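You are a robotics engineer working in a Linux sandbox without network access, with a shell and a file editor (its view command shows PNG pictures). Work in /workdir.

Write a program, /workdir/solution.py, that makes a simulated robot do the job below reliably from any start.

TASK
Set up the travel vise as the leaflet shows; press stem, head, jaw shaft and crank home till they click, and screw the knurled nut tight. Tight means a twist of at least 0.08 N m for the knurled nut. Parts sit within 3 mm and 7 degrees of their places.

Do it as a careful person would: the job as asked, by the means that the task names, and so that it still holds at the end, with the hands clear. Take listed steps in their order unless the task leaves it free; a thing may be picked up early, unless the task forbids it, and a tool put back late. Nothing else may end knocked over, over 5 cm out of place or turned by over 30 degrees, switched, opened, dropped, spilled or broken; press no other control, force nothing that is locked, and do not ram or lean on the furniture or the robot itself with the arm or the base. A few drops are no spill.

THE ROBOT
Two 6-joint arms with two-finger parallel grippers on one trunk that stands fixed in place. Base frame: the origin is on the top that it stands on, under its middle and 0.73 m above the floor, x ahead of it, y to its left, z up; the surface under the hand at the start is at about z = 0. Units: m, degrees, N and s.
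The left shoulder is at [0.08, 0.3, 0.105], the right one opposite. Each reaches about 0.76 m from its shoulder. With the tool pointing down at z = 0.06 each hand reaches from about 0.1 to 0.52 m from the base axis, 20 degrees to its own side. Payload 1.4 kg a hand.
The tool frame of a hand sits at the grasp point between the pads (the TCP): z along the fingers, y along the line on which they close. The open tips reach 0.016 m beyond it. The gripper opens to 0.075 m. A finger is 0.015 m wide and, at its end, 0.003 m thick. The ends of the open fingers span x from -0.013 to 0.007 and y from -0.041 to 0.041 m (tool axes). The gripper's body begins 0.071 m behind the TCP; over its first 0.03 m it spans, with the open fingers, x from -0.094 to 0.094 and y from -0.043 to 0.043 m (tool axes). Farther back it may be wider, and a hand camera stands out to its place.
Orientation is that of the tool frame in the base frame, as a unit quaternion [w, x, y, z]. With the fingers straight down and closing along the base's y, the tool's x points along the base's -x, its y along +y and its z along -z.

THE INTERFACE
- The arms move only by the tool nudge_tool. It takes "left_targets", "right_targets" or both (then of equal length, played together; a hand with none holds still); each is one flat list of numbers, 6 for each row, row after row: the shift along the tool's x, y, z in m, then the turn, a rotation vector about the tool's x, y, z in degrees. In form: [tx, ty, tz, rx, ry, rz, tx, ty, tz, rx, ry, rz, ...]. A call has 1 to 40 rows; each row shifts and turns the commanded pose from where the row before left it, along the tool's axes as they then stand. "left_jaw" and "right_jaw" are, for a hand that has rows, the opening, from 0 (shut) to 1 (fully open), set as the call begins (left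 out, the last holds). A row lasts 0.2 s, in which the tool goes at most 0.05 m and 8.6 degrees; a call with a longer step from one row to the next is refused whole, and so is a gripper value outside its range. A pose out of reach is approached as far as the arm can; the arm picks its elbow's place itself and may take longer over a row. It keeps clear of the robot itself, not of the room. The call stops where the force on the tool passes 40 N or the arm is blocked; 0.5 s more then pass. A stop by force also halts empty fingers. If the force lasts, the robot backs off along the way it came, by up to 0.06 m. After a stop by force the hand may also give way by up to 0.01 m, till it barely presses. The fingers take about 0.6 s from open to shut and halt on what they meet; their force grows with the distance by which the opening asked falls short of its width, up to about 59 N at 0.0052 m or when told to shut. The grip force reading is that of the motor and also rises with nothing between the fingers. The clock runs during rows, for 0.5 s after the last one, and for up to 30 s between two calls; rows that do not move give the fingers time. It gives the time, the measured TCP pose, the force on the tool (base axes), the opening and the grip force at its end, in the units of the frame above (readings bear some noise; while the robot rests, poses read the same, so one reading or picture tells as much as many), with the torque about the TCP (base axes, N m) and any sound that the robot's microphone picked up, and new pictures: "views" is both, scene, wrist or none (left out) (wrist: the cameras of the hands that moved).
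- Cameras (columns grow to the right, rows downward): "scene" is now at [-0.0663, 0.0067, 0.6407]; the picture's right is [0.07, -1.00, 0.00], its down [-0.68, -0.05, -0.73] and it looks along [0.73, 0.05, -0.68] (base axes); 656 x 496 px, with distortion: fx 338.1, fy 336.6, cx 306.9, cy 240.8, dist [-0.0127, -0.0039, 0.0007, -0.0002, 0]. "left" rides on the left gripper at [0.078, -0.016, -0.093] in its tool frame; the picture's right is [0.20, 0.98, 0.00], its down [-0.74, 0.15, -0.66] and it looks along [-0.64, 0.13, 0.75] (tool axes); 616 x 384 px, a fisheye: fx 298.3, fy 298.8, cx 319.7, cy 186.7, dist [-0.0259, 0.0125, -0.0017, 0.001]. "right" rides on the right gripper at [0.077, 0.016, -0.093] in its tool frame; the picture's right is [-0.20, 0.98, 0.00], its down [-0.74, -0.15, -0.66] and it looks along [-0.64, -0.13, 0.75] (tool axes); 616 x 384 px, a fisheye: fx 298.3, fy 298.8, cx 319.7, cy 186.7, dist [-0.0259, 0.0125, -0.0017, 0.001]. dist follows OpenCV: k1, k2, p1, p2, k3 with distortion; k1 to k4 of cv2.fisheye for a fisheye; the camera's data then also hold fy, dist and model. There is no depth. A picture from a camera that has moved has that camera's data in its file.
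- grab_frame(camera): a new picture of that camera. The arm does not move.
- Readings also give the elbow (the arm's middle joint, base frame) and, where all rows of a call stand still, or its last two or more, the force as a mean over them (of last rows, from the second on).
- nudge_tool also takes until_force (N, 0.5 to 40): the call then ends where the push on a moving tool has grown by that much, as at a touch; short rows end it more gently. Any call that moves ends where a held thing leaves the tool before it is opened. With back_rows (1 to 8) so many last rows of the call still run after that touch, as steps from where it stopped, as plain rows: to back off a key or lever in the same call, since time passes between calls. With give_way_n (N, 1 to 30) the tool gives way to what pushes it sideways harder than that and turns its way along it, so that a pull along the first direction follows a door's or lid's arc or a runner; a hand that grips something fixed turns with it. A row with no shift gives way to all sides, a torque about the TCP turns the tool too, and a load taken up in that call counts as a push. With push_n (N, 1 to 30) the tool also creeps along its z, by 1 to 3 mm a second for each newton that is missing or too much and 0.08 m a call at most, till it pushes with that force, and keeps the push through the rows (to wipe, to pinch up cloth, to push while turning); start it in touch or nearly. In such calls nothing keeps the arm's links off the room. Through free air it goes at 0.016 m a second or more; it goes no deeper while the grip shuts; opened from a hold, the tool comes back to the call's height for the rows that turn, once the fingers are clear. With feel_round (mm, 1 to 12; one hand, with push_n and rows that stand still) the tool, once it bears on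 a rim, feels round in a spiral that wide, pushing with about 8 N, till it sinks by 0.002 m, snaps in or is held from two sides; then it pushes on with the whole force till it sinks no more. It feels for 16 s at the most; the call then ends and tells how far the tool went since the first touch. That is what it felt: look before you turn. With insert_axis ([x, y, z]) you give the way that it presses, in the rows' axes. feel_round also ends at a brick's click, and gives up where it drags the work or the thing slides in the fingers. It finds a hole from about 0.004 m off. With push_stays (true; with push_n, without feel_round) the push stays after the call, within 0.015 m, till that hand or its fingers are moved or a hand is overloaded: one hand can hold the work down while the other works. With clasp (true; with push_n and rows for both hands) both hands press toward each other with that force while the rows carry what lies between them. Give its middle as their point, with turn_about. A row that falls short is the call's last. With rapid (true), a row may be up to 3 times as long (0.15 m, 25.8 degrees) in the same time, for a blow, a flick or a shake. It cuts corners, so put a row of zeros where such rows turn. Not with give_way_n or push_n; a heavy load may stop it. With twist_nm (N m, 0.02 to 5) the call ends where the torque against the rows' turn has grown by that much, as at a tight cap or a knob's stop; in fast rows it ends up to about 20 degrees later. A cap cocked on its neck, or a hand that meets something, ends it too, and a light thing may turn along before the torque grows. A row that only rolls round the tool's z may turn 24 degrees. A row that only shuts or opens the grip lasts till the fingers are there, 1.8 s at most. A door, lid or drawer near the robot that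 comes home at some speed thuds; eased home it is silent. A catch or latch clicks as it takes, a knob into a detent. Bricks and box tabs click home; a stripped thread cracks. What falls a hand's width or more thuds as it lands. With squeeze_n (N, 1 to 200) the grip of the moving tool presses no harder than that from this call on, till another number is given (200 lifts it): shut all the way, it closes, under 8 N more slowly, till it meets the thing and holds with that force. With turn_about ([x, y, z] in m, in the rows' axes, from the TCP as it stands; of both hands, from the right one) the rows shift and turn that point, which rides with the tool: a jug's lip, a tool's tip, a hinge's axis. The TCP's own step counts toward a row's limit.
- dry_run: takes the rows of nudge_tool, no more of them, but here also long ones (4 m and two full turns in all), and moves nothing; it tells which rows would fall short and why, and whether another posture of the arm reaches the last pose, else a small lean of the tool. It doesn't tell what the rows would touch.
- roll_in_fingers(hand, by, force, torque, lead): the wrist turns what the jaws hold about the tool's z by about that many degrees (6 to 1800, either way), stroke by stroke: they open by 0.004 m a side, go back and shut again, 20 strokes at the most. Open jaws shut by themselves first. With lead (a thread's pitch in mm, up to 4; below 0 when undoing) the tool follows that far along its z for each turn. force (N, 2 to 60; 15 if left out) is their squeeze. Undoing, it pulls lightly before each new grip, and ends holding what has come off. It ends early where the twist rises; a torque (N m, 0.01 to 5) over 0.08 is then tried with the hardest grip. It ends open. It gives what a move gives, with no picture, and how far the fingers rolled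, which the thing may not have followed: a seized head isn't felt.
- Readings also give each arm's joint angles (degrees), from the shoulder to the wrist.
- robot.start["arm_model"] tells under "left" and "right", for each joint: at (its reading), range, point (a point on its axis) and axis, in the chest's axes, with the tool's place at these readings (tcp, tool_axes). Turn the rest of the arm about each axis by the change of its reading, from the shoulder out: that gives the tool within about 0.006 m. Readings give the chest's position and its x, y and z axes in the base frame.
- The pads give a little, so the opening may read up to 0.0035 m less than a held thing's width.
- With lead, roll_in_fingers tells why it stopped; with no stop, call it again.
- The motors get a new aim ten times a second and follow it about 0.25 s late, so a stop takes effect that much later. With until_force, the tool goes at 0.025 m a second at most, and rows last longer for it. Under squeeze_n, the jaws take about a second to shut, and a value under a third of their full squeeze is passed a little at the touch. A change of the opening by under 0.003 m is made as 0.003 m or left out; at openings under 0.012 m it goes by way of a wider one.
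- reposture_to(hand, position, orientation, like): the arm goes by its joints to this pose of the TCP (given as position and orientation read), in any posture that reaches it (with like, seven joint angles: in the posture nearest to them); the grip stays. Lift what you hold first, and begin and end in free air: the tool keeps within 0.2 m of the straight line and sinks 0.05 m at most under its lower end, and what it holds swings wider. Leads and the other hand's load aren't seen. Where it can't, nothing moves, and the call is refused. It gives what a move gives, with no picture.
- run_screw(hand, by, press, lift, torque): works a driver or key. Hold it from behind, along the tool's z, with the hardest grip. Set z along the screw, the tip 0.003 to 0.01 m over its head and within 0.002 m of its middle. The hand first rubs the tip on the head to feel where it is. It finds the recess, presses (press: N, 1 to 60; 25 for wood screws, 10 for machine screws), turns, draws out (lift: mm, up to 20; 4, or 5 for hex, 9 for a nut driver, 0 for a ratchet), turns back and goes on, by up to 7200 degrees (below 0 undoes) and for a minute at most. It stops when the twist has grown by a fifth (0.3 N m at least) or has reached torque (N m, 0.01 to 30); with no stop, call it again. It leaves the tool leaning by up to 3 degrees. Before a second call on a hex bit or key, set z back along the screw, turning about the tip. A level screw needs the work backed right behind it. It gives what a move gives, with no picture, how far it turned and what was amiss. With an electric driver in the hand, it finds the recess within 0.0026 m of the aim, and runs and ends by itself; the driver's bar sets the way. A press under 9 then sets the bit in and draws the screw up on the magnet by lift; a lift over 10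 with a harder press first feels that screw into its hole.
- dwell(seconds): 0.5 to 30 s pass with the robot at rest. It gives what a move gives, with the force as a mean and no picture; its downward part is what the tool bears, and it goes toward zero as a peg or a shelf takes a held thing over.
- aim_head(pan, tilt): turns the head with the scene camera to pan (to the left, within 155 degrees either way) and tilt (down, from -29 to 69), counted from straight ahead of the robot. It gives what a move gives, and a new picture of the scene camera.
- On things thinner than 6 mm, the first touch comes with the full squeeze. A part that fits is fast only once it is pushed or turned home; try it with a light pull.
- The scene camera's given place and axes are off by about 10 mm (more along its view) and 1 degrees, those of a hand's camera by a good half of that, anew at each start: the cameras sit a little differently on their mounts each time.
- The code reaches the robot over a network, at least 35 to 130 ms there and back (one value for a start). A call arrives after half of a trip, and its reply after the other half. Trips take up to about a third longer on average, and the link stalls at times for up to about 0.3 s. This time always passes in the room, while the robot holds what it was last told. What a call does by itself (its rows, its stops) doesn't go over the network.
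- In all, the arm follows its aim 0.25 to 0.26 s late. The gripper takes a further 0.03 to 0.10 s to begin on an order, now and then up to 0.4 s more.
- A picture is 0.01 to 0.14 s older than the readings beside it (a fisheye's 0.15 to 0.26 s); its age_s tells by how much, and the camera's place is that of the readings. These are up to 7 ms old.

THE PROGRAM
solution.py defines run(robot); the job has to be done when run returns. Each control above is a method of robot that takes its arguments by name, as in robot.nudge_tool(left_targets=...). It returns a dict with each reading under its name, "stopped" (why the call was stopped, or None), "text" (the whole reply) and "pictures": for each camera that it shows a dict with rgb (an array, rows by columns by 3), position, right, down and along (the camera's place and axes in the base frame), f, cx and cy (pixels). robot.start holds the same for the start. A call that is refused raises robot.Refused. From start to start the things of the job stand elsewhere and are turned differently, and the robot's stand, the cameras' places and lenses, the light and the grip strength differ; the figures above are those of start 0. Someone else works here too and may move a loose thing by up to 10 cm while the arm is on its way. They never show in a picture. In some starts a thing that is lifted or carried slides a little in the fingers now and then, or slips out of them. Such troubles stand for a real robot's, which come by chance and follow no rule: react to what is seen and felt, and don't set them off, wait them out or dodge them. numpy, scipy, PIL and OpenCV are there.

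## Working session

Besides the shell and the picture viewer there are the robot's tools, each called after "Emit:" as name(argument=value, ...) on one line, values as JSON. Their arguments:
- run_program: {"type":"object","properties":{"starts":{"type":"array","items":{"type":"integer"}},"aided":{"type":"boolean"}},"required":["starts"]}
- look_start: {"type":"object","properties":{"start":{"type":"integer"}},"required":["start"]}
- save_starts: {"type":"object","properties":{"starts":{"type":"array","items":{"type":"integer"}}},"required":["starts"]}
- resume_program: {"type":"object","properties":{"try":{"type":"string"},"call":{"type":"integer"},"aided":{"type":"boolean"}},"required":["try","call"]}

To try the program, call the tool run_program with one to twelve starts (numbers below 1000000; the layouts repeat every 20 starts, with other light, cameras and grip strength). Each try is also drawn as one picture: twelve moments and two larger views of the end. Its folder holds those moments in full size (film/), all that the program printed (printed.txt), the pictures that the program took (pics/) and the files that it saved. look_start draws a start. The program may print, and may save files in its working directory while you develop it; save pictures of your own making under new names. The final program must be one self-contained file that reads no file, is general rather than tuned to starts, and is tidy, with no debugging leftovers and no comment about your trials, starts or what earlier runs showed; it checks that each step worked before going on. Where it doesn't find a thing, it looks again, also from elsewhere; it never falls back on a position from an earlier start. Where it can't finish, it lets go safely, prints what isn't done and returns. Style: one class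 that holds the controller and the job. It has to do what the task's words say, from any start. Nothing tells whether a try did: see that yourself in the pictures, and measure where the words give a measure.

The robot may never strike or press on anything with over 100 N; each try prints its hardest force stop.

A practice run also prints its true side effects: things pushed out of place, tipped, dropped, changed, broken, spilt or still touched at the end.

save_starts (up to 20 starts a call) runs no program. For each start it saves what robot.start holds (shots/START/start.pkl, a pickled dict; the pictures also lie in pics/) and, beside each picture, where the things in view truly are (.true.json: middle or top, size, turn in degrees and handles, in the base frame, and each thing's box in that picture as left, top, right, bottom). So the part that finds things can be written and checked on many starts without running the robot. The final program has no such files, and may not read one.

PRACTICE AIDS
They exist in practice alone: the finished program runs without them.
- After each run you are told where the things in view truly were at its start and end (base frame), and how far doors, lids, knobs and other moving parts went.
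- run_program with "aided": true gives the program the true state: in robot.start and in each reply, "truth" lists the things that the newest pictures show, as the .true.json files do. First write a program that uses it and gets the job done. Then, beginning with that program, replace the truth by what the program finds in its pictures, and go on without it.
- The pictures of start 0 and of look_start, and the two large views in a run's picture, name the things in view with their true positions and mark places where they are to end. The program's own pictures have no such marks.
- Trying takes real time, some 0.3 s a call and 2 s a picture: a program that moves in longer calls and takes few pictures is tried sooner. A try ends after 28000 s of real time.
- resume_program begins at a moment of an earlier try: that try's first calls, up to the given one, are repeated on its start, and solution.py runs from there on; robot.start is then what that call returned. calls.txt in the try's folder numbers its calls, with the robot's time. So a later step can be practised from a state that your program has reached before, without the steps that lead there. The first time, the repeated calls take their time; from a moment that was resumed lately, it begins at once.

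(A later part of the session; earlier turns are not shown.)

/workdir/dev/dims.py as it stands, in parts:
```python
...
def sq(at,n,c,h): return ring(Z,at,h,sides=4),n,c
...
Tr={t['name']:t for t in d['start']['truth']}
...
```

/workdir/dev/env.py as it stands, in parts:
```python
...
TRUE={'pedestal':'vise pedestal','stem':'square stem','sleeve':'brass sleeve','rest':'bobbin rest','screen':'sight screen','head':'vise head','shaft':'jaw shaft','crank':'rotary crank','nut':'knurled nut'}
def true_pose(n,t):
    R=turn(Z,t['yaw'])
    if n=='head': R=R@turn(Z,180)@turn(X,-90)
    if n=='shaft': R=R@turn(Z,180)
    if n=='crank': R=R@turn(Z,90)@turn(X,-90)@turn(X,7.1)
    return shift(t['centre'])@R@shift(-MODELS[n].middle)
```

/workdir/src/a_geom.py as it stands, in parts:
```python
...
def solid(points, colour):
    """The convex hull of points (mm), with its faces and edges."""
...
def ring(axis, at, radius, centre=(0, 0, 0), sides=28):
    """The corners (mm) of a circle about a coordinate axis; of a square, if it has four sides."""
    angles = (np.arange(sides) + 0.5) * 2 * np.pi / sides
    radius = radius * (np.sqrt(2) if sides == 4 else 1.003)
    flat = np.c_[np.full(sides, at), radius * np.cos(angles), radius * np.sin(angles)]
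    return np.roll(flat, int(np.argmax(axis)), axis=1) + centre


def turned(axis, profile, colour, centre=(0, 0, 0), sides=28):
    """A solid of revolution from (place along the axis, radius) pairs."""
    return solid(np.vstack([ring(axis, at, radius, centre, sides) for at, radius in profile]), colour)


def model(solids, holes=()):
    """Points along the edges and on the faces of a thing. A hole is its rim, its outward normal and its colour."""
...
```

```bash
cd /workdir; cat src/b_models.py; cat src/c_vision.py
```

```text
def collar(colour):
    return turned(Z, [(0, 10), (14, 10)], colour, sides=4)


def bar(start, end, width, zs, colour):
    """A level bar between two points (x, y)."""
    start, end = np.array(start, float), np.array(end, float)
    side = unit(end - start)[::-1] * [1, -1] * width / 2
    return solid([(*(p + k * side), z) for p in (start, end) for k in (1, -1) for z in zs], colour)


def square_hole(at, normal, colour):
    return ring(Z, at, 5.4, sides=4), normal, colour


MODELS = {
    'pedestal': model([box((-22, 108), (-45, 45), (0, 8), DARK), turned(Z, [(8, 16), (32, 13)], DARK)],
                      [square_hole(32, Z, DARK)]),
    'stem': model([turned(Z, [(0, 3.8), (2, 5), (88, 5)], STEEL, sides=4),
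                   turned(Z, [(88, 5), (94, 5)], RED, sides=4),
                   turned(Z, [(94, 5), (110, 5), (112, 3.8)], STEEL, sides=4)]),
    'sleeve': model([turned(Z, [(0, 11), (36, 11)], BRASS)], [square_hole(36, Z, BRASS), square_hole(0, -Z, BRASS)]),
    'rest': model([collar(RED), box((10, 138), (-4, 4), (0, 6), RED)],
                  [square_hole(14, Z, RED), square_hole(0, -Z, RED)]),
    'screen': model([collar(BLUE), bar((8, 4), (95, 46), 8, (0, 6), BLUE), box((73, 123), (46, 49), (0, 66), WHITE)],
                    [square_hole(14, Z, BLUE), square_hole(0, -Z, BLUE)]),
    'head': model([solid([(x, a * y, b * z) for x in (-17, 17) for y, z in ((11, 7), (7, 11))
                          for a in (1, -1) for b in (1, -1)], DARK),
                   box((-10, 10), (-10, 10), (-27, -11), DARK), turned(X, [(-21, 10), (-17, 10)], BRASS),
                   turned(Z, [(11, 2.5), (19, 2.5)], STEEL, sides=14)],
                  [(ring(X, 17, 5.3), X, DARK), (ring(X, -21, 5.3), -X, BRASS), square_hole(-27, -Z, DARK)]),
    'shaft': model([turned(X, [(-48, 4), (-46.5, 5), (0, 5)], STEEL), turned(X, [(0, 8), (8, 8)], STEEL),
                    turned(X, [(8, 6.5), (30, 6.5)], STEEL), turned(X, [(30, 9), (44, 9)], BRASS),
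                    turned(X, [(44, 5.5), (54, 5.5), (73, 1.5)], DARK)]),
    'crank': model([turned(X, [(-14, 10), (0, 10)], BRASS), box((-6, 0), (-5, 5), (-38, -8), BRASS),
                    turned(X, [(-24, 6), (-6, 6)], BROWN, centre=(0, 0, -32))], [(ring(X, 0, 5.3), X, BRASS)]),
    'nut': model([turned(Z, [(0, 9), (14, 9)], BRASS)], [(ring(Z, 0, 3), -Z, BRASS)]),
    'holder': model([box((-13, 13), (-21, 21), (0, 4), WHITE), box((-9, 9), (-9, 9), (4, 18), WHITE)]),
    'cradle': model([box((-42, 42), (-12, 12), (0, 3), WHITE)]),
}


def finger(side):
    """The finger on one side of the tool's y axis, with its pad at y = 0."""
    def section(z, far, inner, outer):
        return [(x, side * y, z) for x in (7.3, far) for y in (inner, outer)]
    knuckle = section(-10.8, -28, 0.9, 7.7)
    return [solid(section(16, -3, -0.2, 2.8) + section(11.2, -8.5, 0, 3.6) + knuckle, DARK),
            solid(knuckle + section(-52, -64, 2.7, 24.6) + section(-61.2, -72, 3.1, 25), DARK)]


# ---------------------------------------------------------------- pictures

ORIENTATIONS = 8
BLURS = (1.0, 2.2, 4.5, 9.0)


def view_of(picture):
    """A picture with its lens, the camera's pose as it is read, and its edges."""
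    rgb = picture['rgb'].astype(np.float32)
    axes = Rotation.from_matrix(np.array([picture['right'], picture['down'], picture['along']]).T).as_matrix()
    plain = cv2.morphologyEx(cv2.GaussianBlur(rgb, (0, 0), 0.7), cv2.MORPH_OPEN, np.ones((3, 3), np.uint8))
    return Record(rgb=rgb, read=pose(axes, picture['position']), focal=np.array([picture['f'], picture['fy']]),
                  centre=np.array([picture['cx'], picture['cy']]), dist=np.array(picture['dist']),
                  fisheye=picture['model'] == 'fisheye', size=np.array(rgb.shape[1::-1]), maps={},
                  slopes=[cv2.Sobel(plain, -1, dx, 1 - dx, scale=0.125) for dx in (1, 0)],
                  light=cv2.GaussianBlur(plain.mean(2), (0, 0), 2) + 40, white=np.ones(3))


def project(view, points):
    """The pixels of points in the camera's frame."""
    k = view.dist
    radial = np.hypot(points[..., 0], points[..., 1]) + 1e-12
    if view.fisheye:
        angle = np.arctan2(radial, points[..., 2])
        flat = points[..., :2] * (angle * np.polyval([k[3], k[2], k[1], k[0], 1], angle ** 2) / radial)[..., None]
    else:
        flat = points[..., :2] / np.maximum(points[..., 2:], radial[..., None] / 2)
        square = (flat ** 2).sum(-1, keepdims=True)
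        lean = k[3:1:-1]
        flat = flat * (np.polyval([k[4], k[1], k[0], 1], square) + 2 * (flat @ lean)[..., None]) + square * lean
    return flat * view.focal + view.centre


def rays_of(view, pixels):
    """The directions, in the camera's frame, in which pixels look."""
    def direction(flat):
        radial = np.linalg.norm(flat, axis=-1, keepdims=True) + 1e-9
        angle = radial if view.fisheye else np.arctan(radial)
        return np.concatenate([flat / radial * np.sin(angle), np.cos(angle)], axis=-1)
    flat = (pixels - view.centre) / view.focal
    for _ in range(4):
        flat = flat + (pixels - project(view, direction(flat))) / view.focal
    return direction(flat)


def in_picture(view, points):
    pixels = project(view, points)
    return ((pixels > 4) & (pixels < view.size - 5)).all(-1) & (unit(points)[..., 2] > 0.55)


def sample(image, pixels):
    grid = pixels.astype(np.float32).reshape(len(pixels), -1, 2)
    values = cv2.remap(image, grid, None, cv2.INTER_LINEAR, borderMode=cv2.BORDER_REPLICATE)
    return values.reshape(pixels.shape[:-1] + image.shape[2:])


def ramp(values, zero, one):
    return np.clip((values - zero) / (one - zero), 0, 1)


def colour_maps(view):
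    """For each colour of the models, how well each pixel fits it."""
    smooth = np.log((cv2.GaussianBlur(view.rgb, (0, 0), 0.8) + 6) / view.white.astype(np.float32))
    red, blue = smooth[..., 0] - smooth[..., 1], smooth[..., 2] - smooth[..., 1]
    level = smooth.mean(2)
    level = level - np.median(level[::4, ::4])
    grey = ramp(np.hypot(red, blue), 0.38, 0.22)
    return np.array([grey * ramp(level, -0.1, -0.4),
                     ramp(-blue - red, 0.15, 0.35) * ramp(red, -0.1, 0) * ramp(blue, -0.25, -0.45),
                     ramp(red, 0.6, 0.85) * ramp(blue, -0.5, -0.3),
                     ramp(blue - red, 0.65, 0.95) * ramp(blue, 0.2, 0.35),
                     grey * ramp(level, -0.7, -0.3),
                     grey * ramp(level, -0.2, 0.1),
                     ramp(red, 0.2, 0.35) * ramp(red, 0.9, 0.7)])


def edge_evidence(across, along, light):
    """How much the slopes across and along a line speak for an edge there, from 0 to 1."""
    strength = np.maximum(across - along, 0) / light ** 2
    return strength / (strength + 0.04 ** 2)


def maps_of(view, level):
    """Edge evidence by orientation, and the colour maps, both widened for a search at this level."""
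    if level not in view.maps:
        if level == 0:
            gx, gy = view.slopes
            xx, xy, yy = ((a * b).sum(2) for a, b in ((gx, gx), (gx, gy), (gy, gy)))
            edges = []
            for angle in np.arange(ORIENTATIONS) * np.pi / ORIENTATIONS:
                c, s = np.float32(np.cos(angle)), np.float32(np.sin(angle))
                across = c * c * xx + 2 * c * s * xy + s * s * yy
                edges.append(edge_evidence(across, 2 * (xx + yy - across), view.light))
            view.maps[0] = np.concatenate([edges, colour_maps(view)]).astype(np.float32)
        else:
            size = 2 * int(BLURS[level] * 0.5) + 1
            view.maps[level] = np.array([
                cv2.GaussianBlur(cv2.dilate(m, np.ones((size, size), np.uint8)) if i < ORIENTATIONS else m,
                                 (0, 0), BLURS[level] * 0.5) for i, m in enumerate(maps_of(view, 0))])
    return view.maps[level]


def pixel_motion(view, place, points):
    """The pixels of a thing's points, and how they move with a twist of the thing."""
    seen = carry(place, points)
    pixels = project(view, seen)
    by_shift = np.stack([(project(view, seen + 1e-5 * place[:3, i]) - pixels) / 1e-5 for i in range(3)], -1)
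    return pixels, np.concatenate([np.cross(points[:, None], by_shift), by_shift], -1)


def outline(view, shape, place, others=()):
    """The edges and face spots of a thing that the camera sees. Others are (solids, place, margin) that hide it."""
    eye = inverse(place)[:3, 3]

    def visible(points):
        seen = carry(place, points)
        clear = in_picture(view, seen) & ~blocked(shape.solids, eye, points)
        for solids, where, margin in others:
            back = inverse(where)
            clear[clear] = ~blocked(solids, back[:3, 3], carry(back, seen[clear]), margin)
        return clear

    toward = unit(eye - shape.points)
    left, right = (toward * shape.left).sum(1), (toward * shape.right).sum(1)
    rim = left * right <= 0
    index = np.nonzero(rim | ((shape.kinds > 0) & (np.minimum(left, right) > 0.15)))[0]
    index = index[visible(shape.points[index])]
    points = shape.points[index]
    pixels, motion = pixel_motion(view, place, points)
    tangents = np.einsum('nij,nj->ni', motion[:, :, 3:], shape.tangents[index])
    lengths = np.linalg.norm(tangents, axis=1) * shape.lengths[index]
    normals = unit(tangents[:, ::-1] * [1, -1])
    outward = unit(np.cross(toward[index], shape.tangents[index]))
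    outward *= np.sign((outward * (shape.left + shape.right)[index]).sum(1, keepdims=True) + 1e-9)
    normals *= np.sign(np.einsum('ni,nij,nj->n', normals, motion[:, :, 3:], outward))[:, None]
    beside = points + outward * np.linalg.norm(eye - points, axis=1, keepdims=True) * 2 / view.focal[0]
    outer = rim[index] & ~blocked(shape.solids, eye, eye + 3 * (beside - eye), 0)
    facing = (unit(eye - shape.spots) * shape.spot_normals).sum(1)
    spots = np.nonzero(facing > 0.2)[0]
    spots = spots[visible(shape.spots[spots])]
    return Record(points=points, pixels=pixels, motion=motion, normals=normals, lengths=lengths, outer=outer,
                  weights=lengths * np.where(outer | (shape.kinds[index] == 2), 1, 0.35), index=index,
                  colours=shape.colours[index], spots=shape.spots[spots], spot_colours=shape.spot_colours[spots],
                  spot_weights=facing[spots])


def probes(view, seen, place, count):
    """Where to read the maps to score a fit: pixels, their motion, the maps' numbers and weights."""
    def spaced(weights, number):
        return np.searchsorted(np.cumsum(weights), (np.arange(number) + 0.5) / number * weights.sum())
    e = spaced(seen.weights, count)
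    angle = np.arctan2(seen.normals[e, 1], seen.normals[e, 0])
    groups = [(seen.pixels[e], seen.motion[e], np.rint(angle / np.pi * ORIENTATIONS).astype(int) % ORIENTATIONS, 0.6)]
    if len(seen.spots):
        s = spaced(seen.spot_weights, count // 2)
        groups.append((*pixel_motion(view, place, seen.spots[s]), ORIENTATIONS + seen.spot_colours[s], 0.4))
    distinct = seen.lengths * (seen.outer & (seen.colours < STEEL))
    if distinct.any():
        o = spaced(distinct, count // 2)
        groups.append((seen.pixels[o] + 3.5 * seen.normals[o], seen.motion[o], ORIENTATIONS + seen.colours[o], -0.2))
    pixels, motion, layers = (np.concatenate([g[i] for g in groups]) for i in range(3))
    return pixels, motion, layers, np.concatenate([np.full(len(g[0]), g[3] / len(g[0])) for g in groups])


def scores(view, level, probe, twists):
    pixels, motion, layers, weights = probe
    moved = (twists @ motion.reshape(-1, 6).T).astype(np.float32) + (pixels.ravel() + 0.5).astype(np.float32)
    u, v = (np.clip(moved[:, i::2].astype(np.int32), 0, view.size[i] - 1) for i in range(2))
    return maps_of(view, level).ravel()[(layers * view.size[1] + v) * view.size[0] + u] @ weights


def search(view, shape, place, covariance, others=(), particles=1200):
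    """The best scoring twist within the covariance, by a swarm that narrows from coarse to fine."""
    seen = outline(view, shape, place, others)
    if seen.lengths.sum() < 15:
        return np.zeros(6), -1.0
    probe = probes(view, seen, place, 100)
    random = np.random.default_rng(0)
    root = np.linalg.cholesky(covariance)
    effect = probe[1].reshape(-1, 6) @ root
    gains, axes = np.linalg.eigh(effect.T @ effect / len(effect))
    first = min(np.searchsorted(BLURS, np.sqrt(gains[-1]) / 3), len(BLURS) - 1)
    swarm = random.normal(size=(2 * particles, 6)) * 1.2
    swarm[0] = 0
    for level in [first] + [k for k in range(first, -1, -1) for _ in range(2)]:
        value = scores(view, level, probe, swarm @ root.T) - 0.004 * (swarm ** 2).sum(1)
        best = swarm[np.argsort(-value)[:particles // 20]]
        steps = random.normal(size=(particles, 6)) / np.sqrt(3 + np.abs(gains) / (0.6 * BLURS[level]) ** 2) @ axes.T
        swarm = np.vstack([best, best[random.integers(len(best), size=particles)] + steps])
    return root @ best[0], value.max()


def refine(view, shape, prior, covariance, twist, others=()):
    """Fits the edges to a fraction of a pixel. Gives the pose, its information matrix and its score."""
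    stiffness = np.zeros((7, 7))
    stiffness[:6, :6], stiffness[6, 6] = np.linalg.inv(covariance), 1 / 0.3 ** 2
    place, swell = prior @ from_twist(twist), 0.0
    for reach in (3.5, 2.5, 2.0, 1.5):
        seen = outline(view, shape, place, others)
        if seen.lengths.sum() < 15:
            return None
        offsets = np.arange(-reach - 0.5, reach + 0.6, 0.5)
        line = seen.pixels[:, None] + offsets[:, None] * seen.normals[:, None]
        gx, gy = (sample(g, line) for g in view.slopes)
        across = ((gx * seen.normals[:, :1, None] + gy * seen.normals[:, 1:, None]) ** 2).sum(2)
        along = (gx ** 2 + gy ** 2).sum(2) - across
        slope = np.sqrt(across)
        peaks = (slope[:, 1:-1] >= slope[:, :-2]) & (slope[:, 1:-1] > slope[:, 2:])
        peak = 1 + np.argmax(peaks * slope[:, 1:-1] * np.exp(-(offsets[1:-1] / reach) ** 2), axis=1)
        n = np.arange(len(peak))
        before, top, after = (slope[n, peak + i] for i in (-1, 0, 1))
        found = offsets[peak] + np.clip(0.25 * (after - before) / np.maximum(2 * top - before - after, 1e-6), -0.5, 0.5)
        trust = peaks.any(1) * edge_evidence(across[n, peak], 2 * along[n, peak], sample(view.light, seen.pixels))
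        rows = np.c_[np.einsum('ni,nij->nj', seen.normals, seen.motion), seen.outer]
        weights = trust * seen.weights / max(6, seen.weights.sum() / 50) / 0.35 ** 2
        state = np.r_[to_twist(inverse(prior) @ place), 0]
        step = np.r_[np.zeros(6), swell]
        for _ in range(4):
            robust = weights / (1 + ((found - rows @ step) / (0.35 * reach)) ** 2) ** 2
            information = rows.T @ (rows * robust[:, None])
            step = np.linalg.solve(information + stiffness, rows.T @ (robust * found) - stiffness @ state)
        pull = rows.T @ (robust * (found - rows @ step))
        place, swell = place @ from_twist(step[:6]), step[6]
    share = information[:6, 6] / (information[6, 6] + stiffness[6, 6])
    misses = found - rows @ step
    matched = trust * np.exp(-(misses / 1.2) ** 2)
    colour = scores(view, 0, probes(view, seen, place, 160), step[None, :6])[0]
    return Record(place=place, information=information[:6, :6] - np.outer(share, information[6, :6]), pull=pull[:6],
                  edges=matched @ seen.weights / seen.weights.sum(), score=colour, length=seen.weights.sum(),
                  seen=seen, misses=misses, trust=trust)
```

```bash
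cd /workdir; cat dev/env.py dev/dims.py dev/lib0.py dev/kin.py dev/show.py; cat solution.py; ls runs shots/0 shots/0/*
```

```text
import sys,pickle,json,time,glob; sys.path.insert(0,'/workdir/dev')
from show import tile,gam
for f in sorted(glob.glob('/workdir/src/[a-y]_*.py')): exec(compile(open(f).read(),f,'exec'))
np.set_printoptions(precision=2,suppress=True,linewidth=170)
def overlay(view,items,zoom=4,pad=12,size=None,g=.75,others=()):
    S=[outline(view,s,p,others) for s,p in items]; px=np.vstack([s.pixels for s in S])
    if len(px)==0: return np.zeros((size[1],size[0],3),np.uint8) if size else None
    lo=px.min(0)-pad;hi=px.max(0)+pad
    if size: zoom=min(size[0]/(hi-lo)[0],size[1]/(hi-lo)[1],8); wh=np.array(size)
    else: wh=((hi-lo)*zoom).astype(int)
    c=(lo+hi)/2; sg=-1 if view.fisheye else 1
    A=np.c_[np.eye(2)*zoom*sg,wh/2-c*zoom*sg]
    im=cv2.warpAffine(gam(view.rgb[...,::-1],g),A,tuple(int(x) for x in wh),flags=cv2.INTER_CUBIC)
    for s in S:
        for p,o in zip(s.pixels,s.outer): cv2.circle(im,tuple(np.rint((A@np.r_[p,1])*16).astype(int)),14,(0,255,0) if o else (255,0,255),-1,cv2.LINE_AA,4)
    return im
TRUE={'pedestal':'vise pedestal','stem':'square stem','sleeve':'brass sleeve','rest':'bobbin rest','screen':'sight screen','head':'vise head','shaft':'jaw shaft','crank':'rotary crank','nut':'knurled nut'}
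def true_pose(n,t):
    R=turn(Z,t['yaw'])
    if n=='head': R=R@turn(Z,180)@turn(X,-90)
    if n=='shaft': R=R@turn(Z,180)
    if n=='crank': R=R@turn(Z,90)@turn(X,-90)@turn(X,7.1)
    return shift(t['centre'])@R@shift(-MODELS[n].middle)
from env import *
from scipy.spatial import cKDTree
def sq(at,n,c,h): return ring(Z,at,h,sides=4),n,c
B={
'pedestal':(dict(bx=30,t=8,r0=16,r1=13,h=5.4),lambda p:model([box((-p.bx,130-p.bx),(-45,45),(0,p.t),DARK),turned(Z,[(p.t,p.r0),(32,p.r1)],DARK)],[sq(32,Z,DARK,p.h)])),
'head':(dict(x0=19,x1=19,c=7,b=10,by=10,z0=27,z1=11,rx=22,rr=10,s=2.5,st=19,h=5.3,h2=5.3,w=11),lambda p:model([solid([(x,a*y,b*z) for x in(-p.x0,p.x1) for y,z in((11,p.c),(p.c,p.w)) for a in(1,-1) for b in(1,-1)],DARK),box((-p.b,p.b),(-p.by,p.by),(-p.z0,-p.z1),DARK),turned(X,[(-p.rx,p.rr),(-p.x0,p.rr)],BRASS),turned(Z,[(p.w,p.s),(p.st,p.s)],STEEL,sides=14)],[(ring(X,p.x1,p.h),X,DARK),(ring(X,-p.rx,p.h2),-X,BRASS),sq(-p.z0,-Z,DARK,5.4)])),
'sleeve':(dict(r=11,c=1,h=5.4,L=36),lambda p:model([turned(Z,[(0,p.r-p.c),(p.c,p.r),(p.L-p.c,p.r),(p.L,p.r-p.c)],BRASS)],[sq(p.L,Z,BRASS,p.h)])),
'crank':(dict(r=10,L=14,t=6,w=5,e=38,hr=6,hz=32,hl=24,h=5.3),lambda p:model([turned(X,[(-p.L,p.r),(0,p.r)],BRASS),box((-p.t,0),(-p.w,p.w),(-p.e,-8),BRASS),turned(X,[(-p.hl,p.hr),(-p.t,p.hr)],BROWN,centre=(0,0,-p.hz))],[(ring(X,0,p.h),X,BRASS)])),
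'nut':(dict(r=9,L=14,c=.7),lambda p:model([turned(Z,[(0,p.r),(p.L-p.c,p.r),(p.L,p.r-p.c)],BRASS)])),
'rest':(dict(c=10,H=14,L=138,w=4,t=6,h=5.4),lambda p:model([turned(Z,[(0,p.c),(p.H,p.c)],RED,sides=4),box((p.c,p.L),(-p.w,p.w),(0,p.t),RED)],[sq(p.H,Z,RED,p.h)])),
'screen':(dict(c=10,H=14,y0=4,ax=95,ay=46,w=8,t=6,x0=73,x1=123,py0=46,py1=49,top=66,h=5.4),lambda p:model([turned(Z,[(0,p.c),(p.H,p.c)],BLUE,sides=4),bar((8,p.y0),(p.ax,p.ay),p.w,(0,p.t),BLUE),box((p.x0,p.x1),(p.py0,p.py1),(0,p.top),WHITE)],[sq(p.H,Z,BLUE,p.h)])),
'shaft':(dict(L=48,r=5,cr=8,cl=8,br=6.5,k0=30,k1=44,kr=9,d0=5.5,d1=54,d2=5,e=73,er=1.5,ch=1.5),lambda p:model([turned(X,[(-p.L,p.r-1),(-p.L+p.ch,p.r),(0,p.r)],STEEL),turned(X,[(0,p.cr),(p.cl,p.cr)],STEEL),turned(X,[(p.cl,p.br),(p.k0,p.br)],STEEL),turned(X,[(p.k0,p.kr),(p.k1,p.kr)],BRASS),turned(X,[(p.k1,p.d0),(54,p.d2),(p.e,p.er)],DARK)])),
'stem':(dict(a=5,b0=88,b1=94,ch=2,t=3.8,L=112),lambda p:model([turned(Z,[(14,p.a),(p.b0,p.a)],STEEL,sides=4),turned(Z,[(p.b0,p.a),(p.b1,p.a)],RED,sides=4),turned(Z,[(p.b1,p.a),(p.L-p.ch,p.a),(p.L,p.t)],STEEL,sides=4)])),
}
d=pickle.load(open('/workdir/runs/004_start0/log.pkl','rb'))
G={i:M for i,M,_ in pickle.load(open('/workdir/v/grid004.pkl','rb'))}
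Tr={t['name']:t for t in d['start']['truth']}
Tr['sight screen'].update(centre=[0.413, -0.296, 0.033],yaw=159)
sel={'pedestal':[97,99,98,85,89,116],'head':[73,74,75,76,77,91,95,83],'sleeve':[114,116,104,103,115,117],'rest':[108,109,110,112,111,88],'screen':[91,92,94,95,93,74],'shaft':[85,86,87,89,88,110],'crank':[102,103,105,106,110],'nut':[79,81,83,76,80,82],'stem':[120,121,122,105,116]}
over=dict(a.split('=') for a in sys.argv[2:] if '=' in a)
ims=[]
for n in [a for a in sys.argv[2:] if '=' not in a]:
  P,f=B[n]; P=dict(P); P.update({k.split('.')[1]:float(v) for k,v in over.items() if k.startswith(n+'.')}); K=list(P); P0=np.array([P[k] for k in K],float); x=P0.copy()
  mk=lambda x:f(Record(**dict(zip(K,x))))
  Vs=[]; m=mk(x)
  for i in sel[n]:
    l=d['log'][i];h=l['h'];v=view_of(l['rep']['pictures'][h]); W=true_pose(n,Tr[TRUE[n]])
    A=adjoint(inverse(pose(W[:3,:3]))); C=A@spread([.1,.1,3] if n!='crank' else [2,2,3],[7,7,.2 if n!='crank' else 1])@A.T
    Pl=inverse(G[i])@shift([0,.004,0])@W
    oth=[(finger(s),inverse(v.read)@pose(Rotation.from_quat(np.roll(l['rep'][h+'_orientation'],-1)).as_matrix(),l['rep'][h+'_position'])@shift([0,s*.0375,0]),3*MM) for s in(1,-1)]
    if n=='stem':
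        pass
    tw,s=search(v,m,Pl,C,oth); Vs.append([v,Pl,C,tw,oth])
  for it in range(10):
    m=mk(x); ms=[cKDTree(mk(x+0.02*e).points) for e in np.eye(len(x))]
    H=np.eye(len(x))*.3; g=np.zeros(len(x)); F=[]
    for V in Vs:
        v,Pl,C,tw,oth=V; r=refine(v,m,Pl,C,tw,oth); F.append(r)
        if r is None: continue
        V[3]=to_twist(inverse(Pl)@r.place); s=r.seen
        Jp=np.einsum('ni,nij->nj',s.normals,s.motion)
        dd=np.stack([t.data[t.query(s.points)[1]]-s.points for t in ms],1)/0.02; dd[np.linalg.norm(dd,axis=2)>3e-3]=0
        Jx=np.einsum('nj,nkj->nk',Jp[:,3:],dd)
        w=r.trust*s.weights/6/.35**2/(1+(r.misses/1.)**2)
        Hpp=Jp.T@(Jp*w[:,None])+np.linalg.inv(C); Hpx=Jp.T@(Jx*w[:,None]); S=np.linalg.solve(Hpp,Hpx)
        Jr=Jx-Jp@S
        H+=Jx.T@(Jx*w[:,None])-Hpx.T@S; g+=Jr.T@(w*r.misses)
    x+=np.clip(np.linalg.solve(H,g),-.6,.6)
  print(n,{k:round(float(a),1) for k,a in zip(K,x)},[round(float(r.edges),2) for r in F if r])
  print('   z/tilt',[np.round((G[i]@r.place)[2]*[57.3,57.3,57.3,1000],1).tolist() for i,r in zip(sel[n][:2],F) if r])
  ims+=[overlay(V[0],[(m,r.place)],size=(int(sys.argv[1]),int(sys.argv[1])*3//4),others=V[4]) for V,r in list(zip(Vs,F))[:4] if r]
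cv2.imwrite('/workdir/v/a.png',tile(ims,1800//int(sys.argv[1])))
import numpy as np, os, sys, time, pickle
from scipy.spatial.transform import Rotation as Rot
from kin import Arm
D=np.diag([-1.,1,-1])
def Rz(a): return Rot.from_euler('z',a,degrees=True).as_matrix()
def Ry(a): return Rot.from_euler('y',a,degrees=True).as_matrix()
def Rx(a): return Rot.from_euler('x',a,degrees=True).as_matrix()
def q2R(q): return Rot.from_quat([q[1],q[2],q[3],q[0]]).as_matrix()
class C:
    def __init__(s,robot):
        s.r=robot; s.last=robot.start; s.log=[]
        s.arm={h:Arm(robot.start,h) for h in('left','right')}
        s.cmd={h:(np.array(s.last[h+'_position']),q2R(s.last[h+'_orientation'])) for h in('left','right')}
    def pose(s,h): return np.array(s.last[h+'_position']),q2R(s.last[h+'_orientation'])
    def q(s,h): return np.radians(np.array(s.last[h+'_joint angles'])[[0,1,3,4,5,6]])
    def ok(s,h,p,R,m=3):
        a=s.arm[h]; q,e=a.ik(np.array(p,float),R,s.q(h))
        return e<5e-4 and np.all(q>a.rng[:,0]+np.radians(m)) and np.all(q<a.rng[:,1]-np.radians(m))
    def move(s,h,p,R,v=0.03,views='none',joint=False,quiet=False,still=2,**kw):
        p0,R0=s.cmd[h]; p=np.array(p,float)
        rv=Rot.from_matrix(R0.T@R).as_rotvec()
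        n=int(max(1,np.ceil(np.linalg.norm(p-p0)/v),np.ceil(np.degrees(np.linalg.norm(rv))/7)))
        if joint:
            a=s.arm[h]; q0,_=a.ik(p0,R0,s.q(h)); q1,_=a.ik(p,R,q0); n=int(n*1.3)+1
            P=[(p0,R0)]+[a.fk(q0+(q1-q0)*i/n) for i in range(1,n)]+[(p,R)]
        else: P=[(p0+(p-p0)*i/n,R0@Rot.from_rotvec(rv*i/n).as_matrix()) for i in range(n+1)]
        rows=[]
        for (a_,A),(b,B) in zip(P,P[1:]):
            rows+=list(A.T@(b-a_))+list(np.degrees(Rot.from_matrix(A.T@B).as_rotvec()))
        rows+=[0]*6*still
        while len(rows)>240:
            s.r.nudge_tool(**{h+'_targets':[float(x) for x in rows[:240]]}); rows=rows[240:]
        s.last=s.r.nudge_tool(**{h+'_targets':[float(x) for x in rows]},views=views,**kw)
        s.cmd[h]=(p,R)
        pm,Rm=s.pose(h)
        s.log.append(dict(h=h,cmd=(p,R),rep=s.last))
        if not quiet and s.last["stopped"]: print(h,'err',np.round((pm-p)*1000,1),np.round(np.degrees(Rot.from_matrix(Rm@R.T).as_rotvec()),1),s.last['stopped'],s.last[h+'_force'],s.last['t'],'OOR' if 'out of reach' in s.last['text'] else '')
    def save(s,f='log.pkl'): pickle.dump(dict(start=s.r.start,log=s.log),open(f,'wb'))
import numpy as np, pickle
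from scipy.spatial.transform import Rotation as Rot
class Arm:
    def __init__(s, start, side):
        m=start['arm_model'][side]
        keep=[0,1,3,4,5,6]
        s.at=np.radians(np.array(m['at'])[keep]); s.rng=np.radians(np.array(m['range'])[keep])
        s.c=np.array(start['chest position'])
        s.pt=np.array(m['point'])[keep]+s.c; s.ax=np.array(m['axis'])[keep]
        s.ax/=np.linalg.norm(s.ax,axis=1)[:,None]
        s.tcp=np.array(m['tcp'])+s.c; s.R=Rot.from_matrix(np.array(m['tool_axes']).T).as_matrix()
    def fk(s,q,jac=False):
        R=np.eye(3); t=np.zeros(3); P=[];A=[]
        for i in range(6):
            P.append(R@s.pt[i]+t); A.append(R@s.ax[i])
            r=Rot.from_rotvec(s.ax[i]*(q[i]-s.at[i])).as_matrix()
            t=t+R@(s.pt[i]-r@s.pt[i]); R=R@r
        p=R@s.tcp+t
        if jac:
            P=np.array(P);A=np.array(A)
            return p,R@s.R,np.vstack([np.cross(A,p-P).T,A.T]),P
        return p,R@s.R
    def ik(s,p,R,q0=None):
        q=s.at.copy() if q0 is None else q0.copy()
        for _ in range(60):
            pp,RR,J,P=s.fk(q,True)
            e=np.r_[p-pp,0.3*Rot.from_matrix(R@RR.T).as_rotvec()]
            if np.linalg.norm(e)<2e-4: break
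            J[3:]*=0.3
            d=np.linalg.solve(J.T@J+1e-4*np.eye(6),J.T@e)
            d*=min(1,0.4/np.abs(d).max())
            q=np.clip(q+d,s.rng[:,0],s.rng[:,1])
        return q,np.linalg.norm(e)
import pickle,cv2,numpy as np,sys
def tile(ims,n):
    ims=list(ims)
    while len(ims)%n: ims.append(ims[0]*0)
    return np.vstack([np.hstack(ims[i:i+n]) for i in range(0,len(ims),n)])
def gam(im,g=0.7): return (255*(im/255.)**g).astype(np.uint8)
import sys; sys.path.insert(0,'/workdir/dev')
from lib0 import *
def run(robot):
    c=C(robot)
    c.move('right',[0.25,-0.3,0.13],D)
    for h,y in(('left',.3),('right',-.3)):
        c.move(h,[0.25,y,0.13],D)
        c.move(h,[0.2,y*0.4,0.12],Rz(-np.sign(y)*90)@D,joint=True)
        for j in(1,.7,.4,.15,0):
            c.move(h,*c.cmd[h],still=5,views='wrist',**{h+'_jaw':j}); c.log[-1]['name']='jaw'
        c.move(h,[0.25,y,0.13],D,joint=True,**{h+'_jaw':1})
    c.move('left',[0.27,0.12,0.2],Rz(-90)@Ry(-50)@D,joint=True)
    for yaw,pitch,j in[(0,0,1),(90,0,1),(150,0,1),(0,0,0),(90,0,0),(-45,0,0.3)]:
        c.move('right',[0.25,-0.05,0.12],Rz(yaw)@Ry(-pitch)@D,joint=True,right_jaw=j,still=5)
        r=robot.grab_frame(camera='left'); c.log[-1]['name']='out'; c.log[-1]['pic']=r['pictures']['left']
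        r=robot.grab_frame(camera='scene'); c.log[-1]['pic2']=r['pictures']['scene']
    print(r.keys())
    c.move('left',[0.25,0.3,0.13],D,joint=True)
    for R in (Rz(40)@D,Rz(40)@Ry(-30)@D,Rz(130)@Ry(-30)@D):
        c.move('right',[0.2,-0.15,0.04],R,joint=True,right_jaw=0)
        for z in(0.02,0.012,0.005,0,-0.005,-0.01,-0.015,-0.02,-0.01,0.0,0.01,0.04):
            c.move('right',[0.2,-0.15,z],R,v=0.005,still=3); c.log[-1]['name']='press'
    c.save()
shots/0/start.pkl

runs:
002_start1
003_start0
004_start0
005_start0
005_start15
005_start7
005_start8
006_start0

shots/0:
pics
start.pkl

shots/0/pics:
000_left.json
000_left.png
000_left.true.json
000_right.json
000_right.png
000_right.true.json
000_scene.json
000_scene.png
000_scene.true.json
```

View /workdir/start0/pics/000_scene.png

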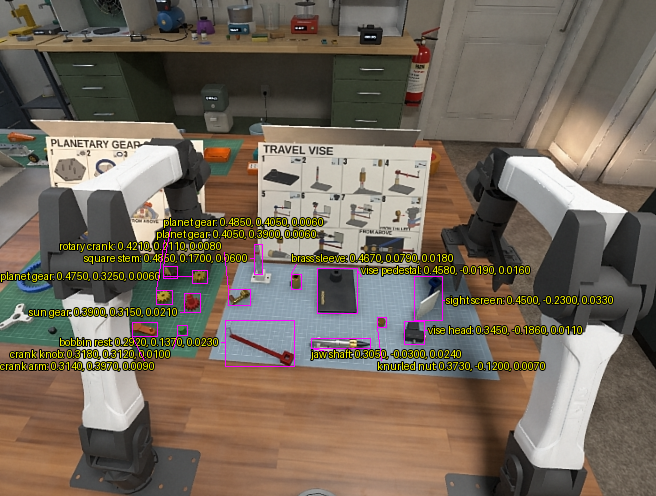

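```bash
cd /workdir/dev; python3 dims.py 450 rest screen shaft stem; cat ../shots/0/pics/000_scene.true.json | head -c 5000; ls ../v
```

```text
rest {'c': 9.7, 'H': 14.1, 'L': 142.1, 'w': 3.6, 't': 6.9, 'h': 4.7} [0.88, 0.67, 0.53, 0.81, 0.51, 0.66]
   z/tilt [[-0.0, 0.0, 57.3, 16.0], [-0.0, -0.0, 57.3, 16.0]]
screen {'c': 10.9, 'H': 12.7, 'y0': 4.1, 'ax': 95.0, 'ay': 45.9, 'w': 8.5, 't': 4.0, 'x0': 74.3, 'x1': 121.8, 'py0': 44.1, 'py1': 48.0, 'top': 64.6, 'h': 5.1} [0.77, 0.75, 0.86, 0.8, 0.74, 0.73]
   z/tilt [[0.0, -0.0, 57.3, 0.0], [0.0, -0.0, 57.3, 0.1]]
shaft {'L': 51.2, 'r': 4.8, 'cr': 8.8, 'cl': 6.7, 'br': 7.0, 'k0': 27.9, 'k1': 41.3, 'kr': 8.8, 'd0': 5.5, 'd1': 54.0, 'd2': 4.9, 'e': 69.5, 'er': 1.5, 'ch': 3.2} [0.69, 0.7, 0.59, 0.7, 0.69, 0.54]
   z/tilt [[0.0, -0.0, 57.3, 24.0], [-0.0, -0.0, 57.3, 24.0]]
stem {'a': 5.1, 'b0': 85.3, 'b1': 93.4, 'ch': 1.9, 't': 3.9, 'L': 110.6} [0.79, 0.62, 0.69, 0.21, 0.7]
   z/tilt [[0.0, -0.0, 57.3, 3.9], [-0.0, 0.0, 57.3, 4.0]]
{"time_s": 0.0, "things": [{"name": "vise pedestal", "centre": [0.458, -0.019, 0.016], "size": [0.13, 0.09, 0.032], "yaw": -177.0, "tilt": 0, "foot_top_z": [0.0, 0.032], "box": [317, 268, 357, 313]}, {"name": "brass sleeve", "centre": [0.467, 0.079, 0.018], "size": [0.022, 0.022, 0.036], "yaw": -114.0, "tilt": 0, "foot_top_z": [0.0, 0.036], "box": [291, 274, 301, 289]}, {"name": "bobbin rest", "centre": [0.292, 0.137, 0.023], "size": [0.149, 0.025, 0.045], "yaw": 70.0, "tilt": 0, "foot_top_z": [0.0, 0.046], "box": [225, 320, 294, 366]}, {"name": "sight screen", "centre": [0.45, -0.23, 0.033], "size": [0.133, 0.059, 0.066], "yaw": 129.0, "tilt": 0, "foot_top_z": [0.0, 0.066], "box": [414, 276, 442, 320]}, {"name": "square stem", "centre": [0.485, 0.17, 0.06], "size": [0.01, 0.01, 0.112], "yaw": -90.0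, "tilt": 0, "foot_top_z": [0.004, 0.116], "box": [254, 244, 262, 274]}, {"name": "vise head", "centre": [0.345, -0.186, 0.011], "size": [0.038, 0.022, 0.046], "yaw": -93.0, "tilt": 90, "foot_top_z": [0.0, 0.022], "box": [404, 321, 424, 344]}, {"name": "jaw shaft", "centre": [0.305, -0.03, 0.024], "size": [0.018, 0.018, 0.121], "yaw": 90.0, "tilt": 90, "foot_top_z": [0.015, 0.033], "box": [311, 338, 370, 348]}, {"name": "rotary crank", "centre": [0.421, 0.211, 0.008], "size": [0.048, 0.02, 0.024], "yaw": 131.0, "tilt": 90, "foot_top_z": [-0.004, 0.021], "box": [228, 289, 250, 305]}, {"name": "knurled nut", "centre": [0.373, -0.12, 0.007], "size": [0.018, 0.018, 0.014], "yaw": -169.0, "tilt": 0, "foot_top_z": [0.0, 0.014], "box": [377, 317, 386, 327]}, {"name": "sun gear", "centre": [0.39, 0.315, 0.021], "size": [0.034, 0.034, 0.041], "yaw": -80.0, "tilt": 0, "foot_top_z": [0.0, 0.041], "box": [184, 293, 200, 312]}, {"name": "crank knob", "centre": [0.318, 0.312, 0.01], "size": [0.015, 0.015, 0.02], "yaw": -90.0, "tilt": 0, "foot_top_z": [0.0, 0.02], "box": [177, 325, 187, 335]}, {"name": "planet gear", "centre": [0.475, 0.325, 0.006], "size": [0.034, 0.034, 0.012], "yaw": -67.0, "tilt": 0, "foot_top_z": [0.0, 0.012], "box": [192, 270, 207, 283]}, {"name": "planet gear", "centre": [0.405, 0.39, 0.006], "size": [0.034, 0.034, 0.012], "yaw": -44.0, "tilt": 0, "foot_top_z": [0.0, 0.012], "box": [156, 290, 172, 304]}, {"name": "crank arm", "centre": [0.314, 0.397, 0.009], "size": [0.056, 0.02, 0.018], "yaw": -102.0, "tilt": 0, "foot_top_z": [0.0, 0.018], "box": [132, 322, 157, 336]}, {"name": "planet gear", "centre": [0.485, 0.405, 0.006], "size": [0.034, 0.034, 0.012], "yaw": -90.0, "tilt": 0, "foot_top_z": [0.0, 0.012], "box": [163, 266, 177, 278]}, {"name": "pin cap", "centre":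 [0.303, 0.49, 0.006], "size": [0.014, 0.014, 0.012], "yaw": -90.0, "tilt": 0, "foot_top_z": [0.0, 0.012]}]}a.png
grid004.pkl
m0.png
m10.png
p_crank.png
p_head.png
p_nut.png
p_pedestal.png
p_rest.png
p_screen.png
p_shaft.png
p_sleeve.png
p_stem.png
```

View /workdir/v/a.png

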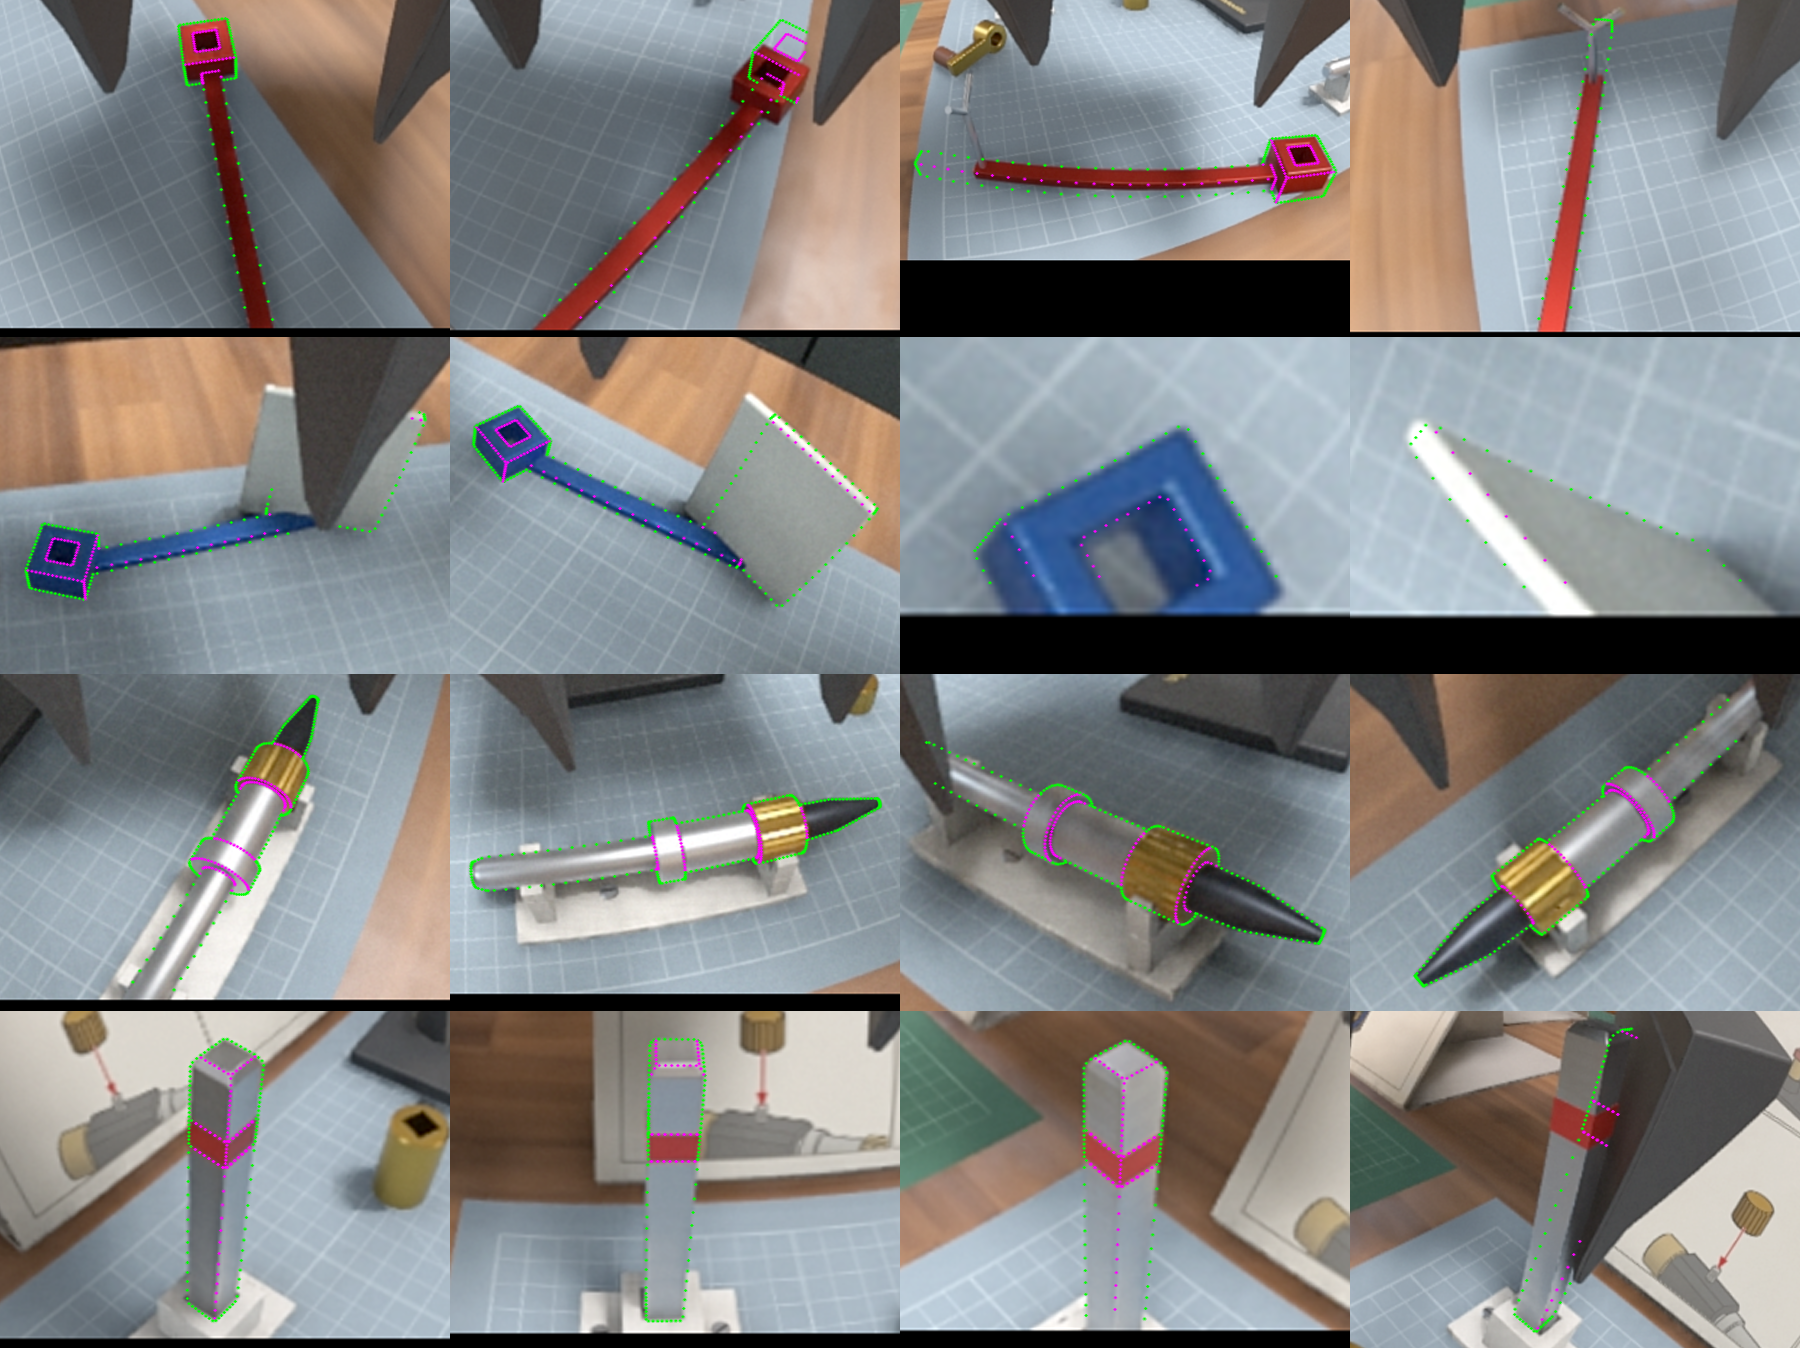

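```bash
cd /workdir/dev; python3 - <<'E'
s=open('dims.py').read()
import re
a=s.index("'rest':(dict");b=s.index("'shaft':(dict")
s=s[:a]+"""'rest':(dict(c=11,H=12,L=137,w=4,t=4,h=5.4,px=134,ph=34,fy=11,fz=44),lambda p:model([turned(Z,[(0,p.c),(p.H,p.c)],RED,sides=4),box((p.c,p.L),(-p.w,p.w),(0,p.t),RED),turned(Z,[(p.t,1.5),(p.ph,1.5)],STEEL,centre=(p.px,0,0),sides=8)]+[solid(np.vstack([ring(Z,p.ph,1.5,(p.px,0,0),8),ring(Z,p.fz,1.5,(p.px,k*p.fy,0),8)]),STEEL) for k in(1,-1)],[sq(p.H,Z,RED,p.h)])),
'screen':(dict(c=11,H=12,y0=4,ax=95,ay=46,w=8,t=4,x0=62,x1=122,py0=44.5,py1=48,top=65,h=5.4),lambda p:model([turned(Z,[(0,p.c),(p.H,p.c)],BLUE,sides=4),bar((8,p.y0),(p.ax,p.ay),p.w,(0,p.t),BLUE),box((p.x0,p.x1),(p.py0,p.py1),(0,p.top),WHITE)],[sq(p.H,Z,BLUE,p.h)])),
"""+s[b:]
s=s.replace("W=true_pose(n,Tr[TRUE[n]])\n","W=true_pose(n,Tr[TRUE[n]])\n    if n=='rest': W[2,3]=0\n")
s=s.replace("[:4] if r]","[:6] if r]")
open('dims.py','w').write(s)
E
python3 dims.py 600 rest screen
```

```text
rest {'c': 10.8, 'H': 12.9, 'L': 138.5, 'w': 4.0, 't': 3.8, 'h': 5.4, 'px': 135.4, 'ph': 33.3, 'fy': 11.0, 'fz': 43.4} [0.91, 0.87, 0.79, 0.73, 0.65, 0.65]
   z/tilt [[-0.0, 0.0, 57.3, 0.0], [0.0, 0.0, 57.3, -0.1]]
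screen {'c': 10.8, 'H': 12.6, 'y0': 4.2, 'ax': 94.8, 'ay': 46.3, 'w': 8.4, 't': 3.7, 'x0': 62.4, 'x1': 121.5, 'py0': 44.5, 'py1': 48.2, 'top': 64.7, 'h': 5.1} [0.79, 0.83, 0.86, 0.8, 0.87, 0.74]
   z/tilt [[0.0, -0.0, 57.3, 0.0], [0.0, -0.0, 57.3, 0.1]]
```

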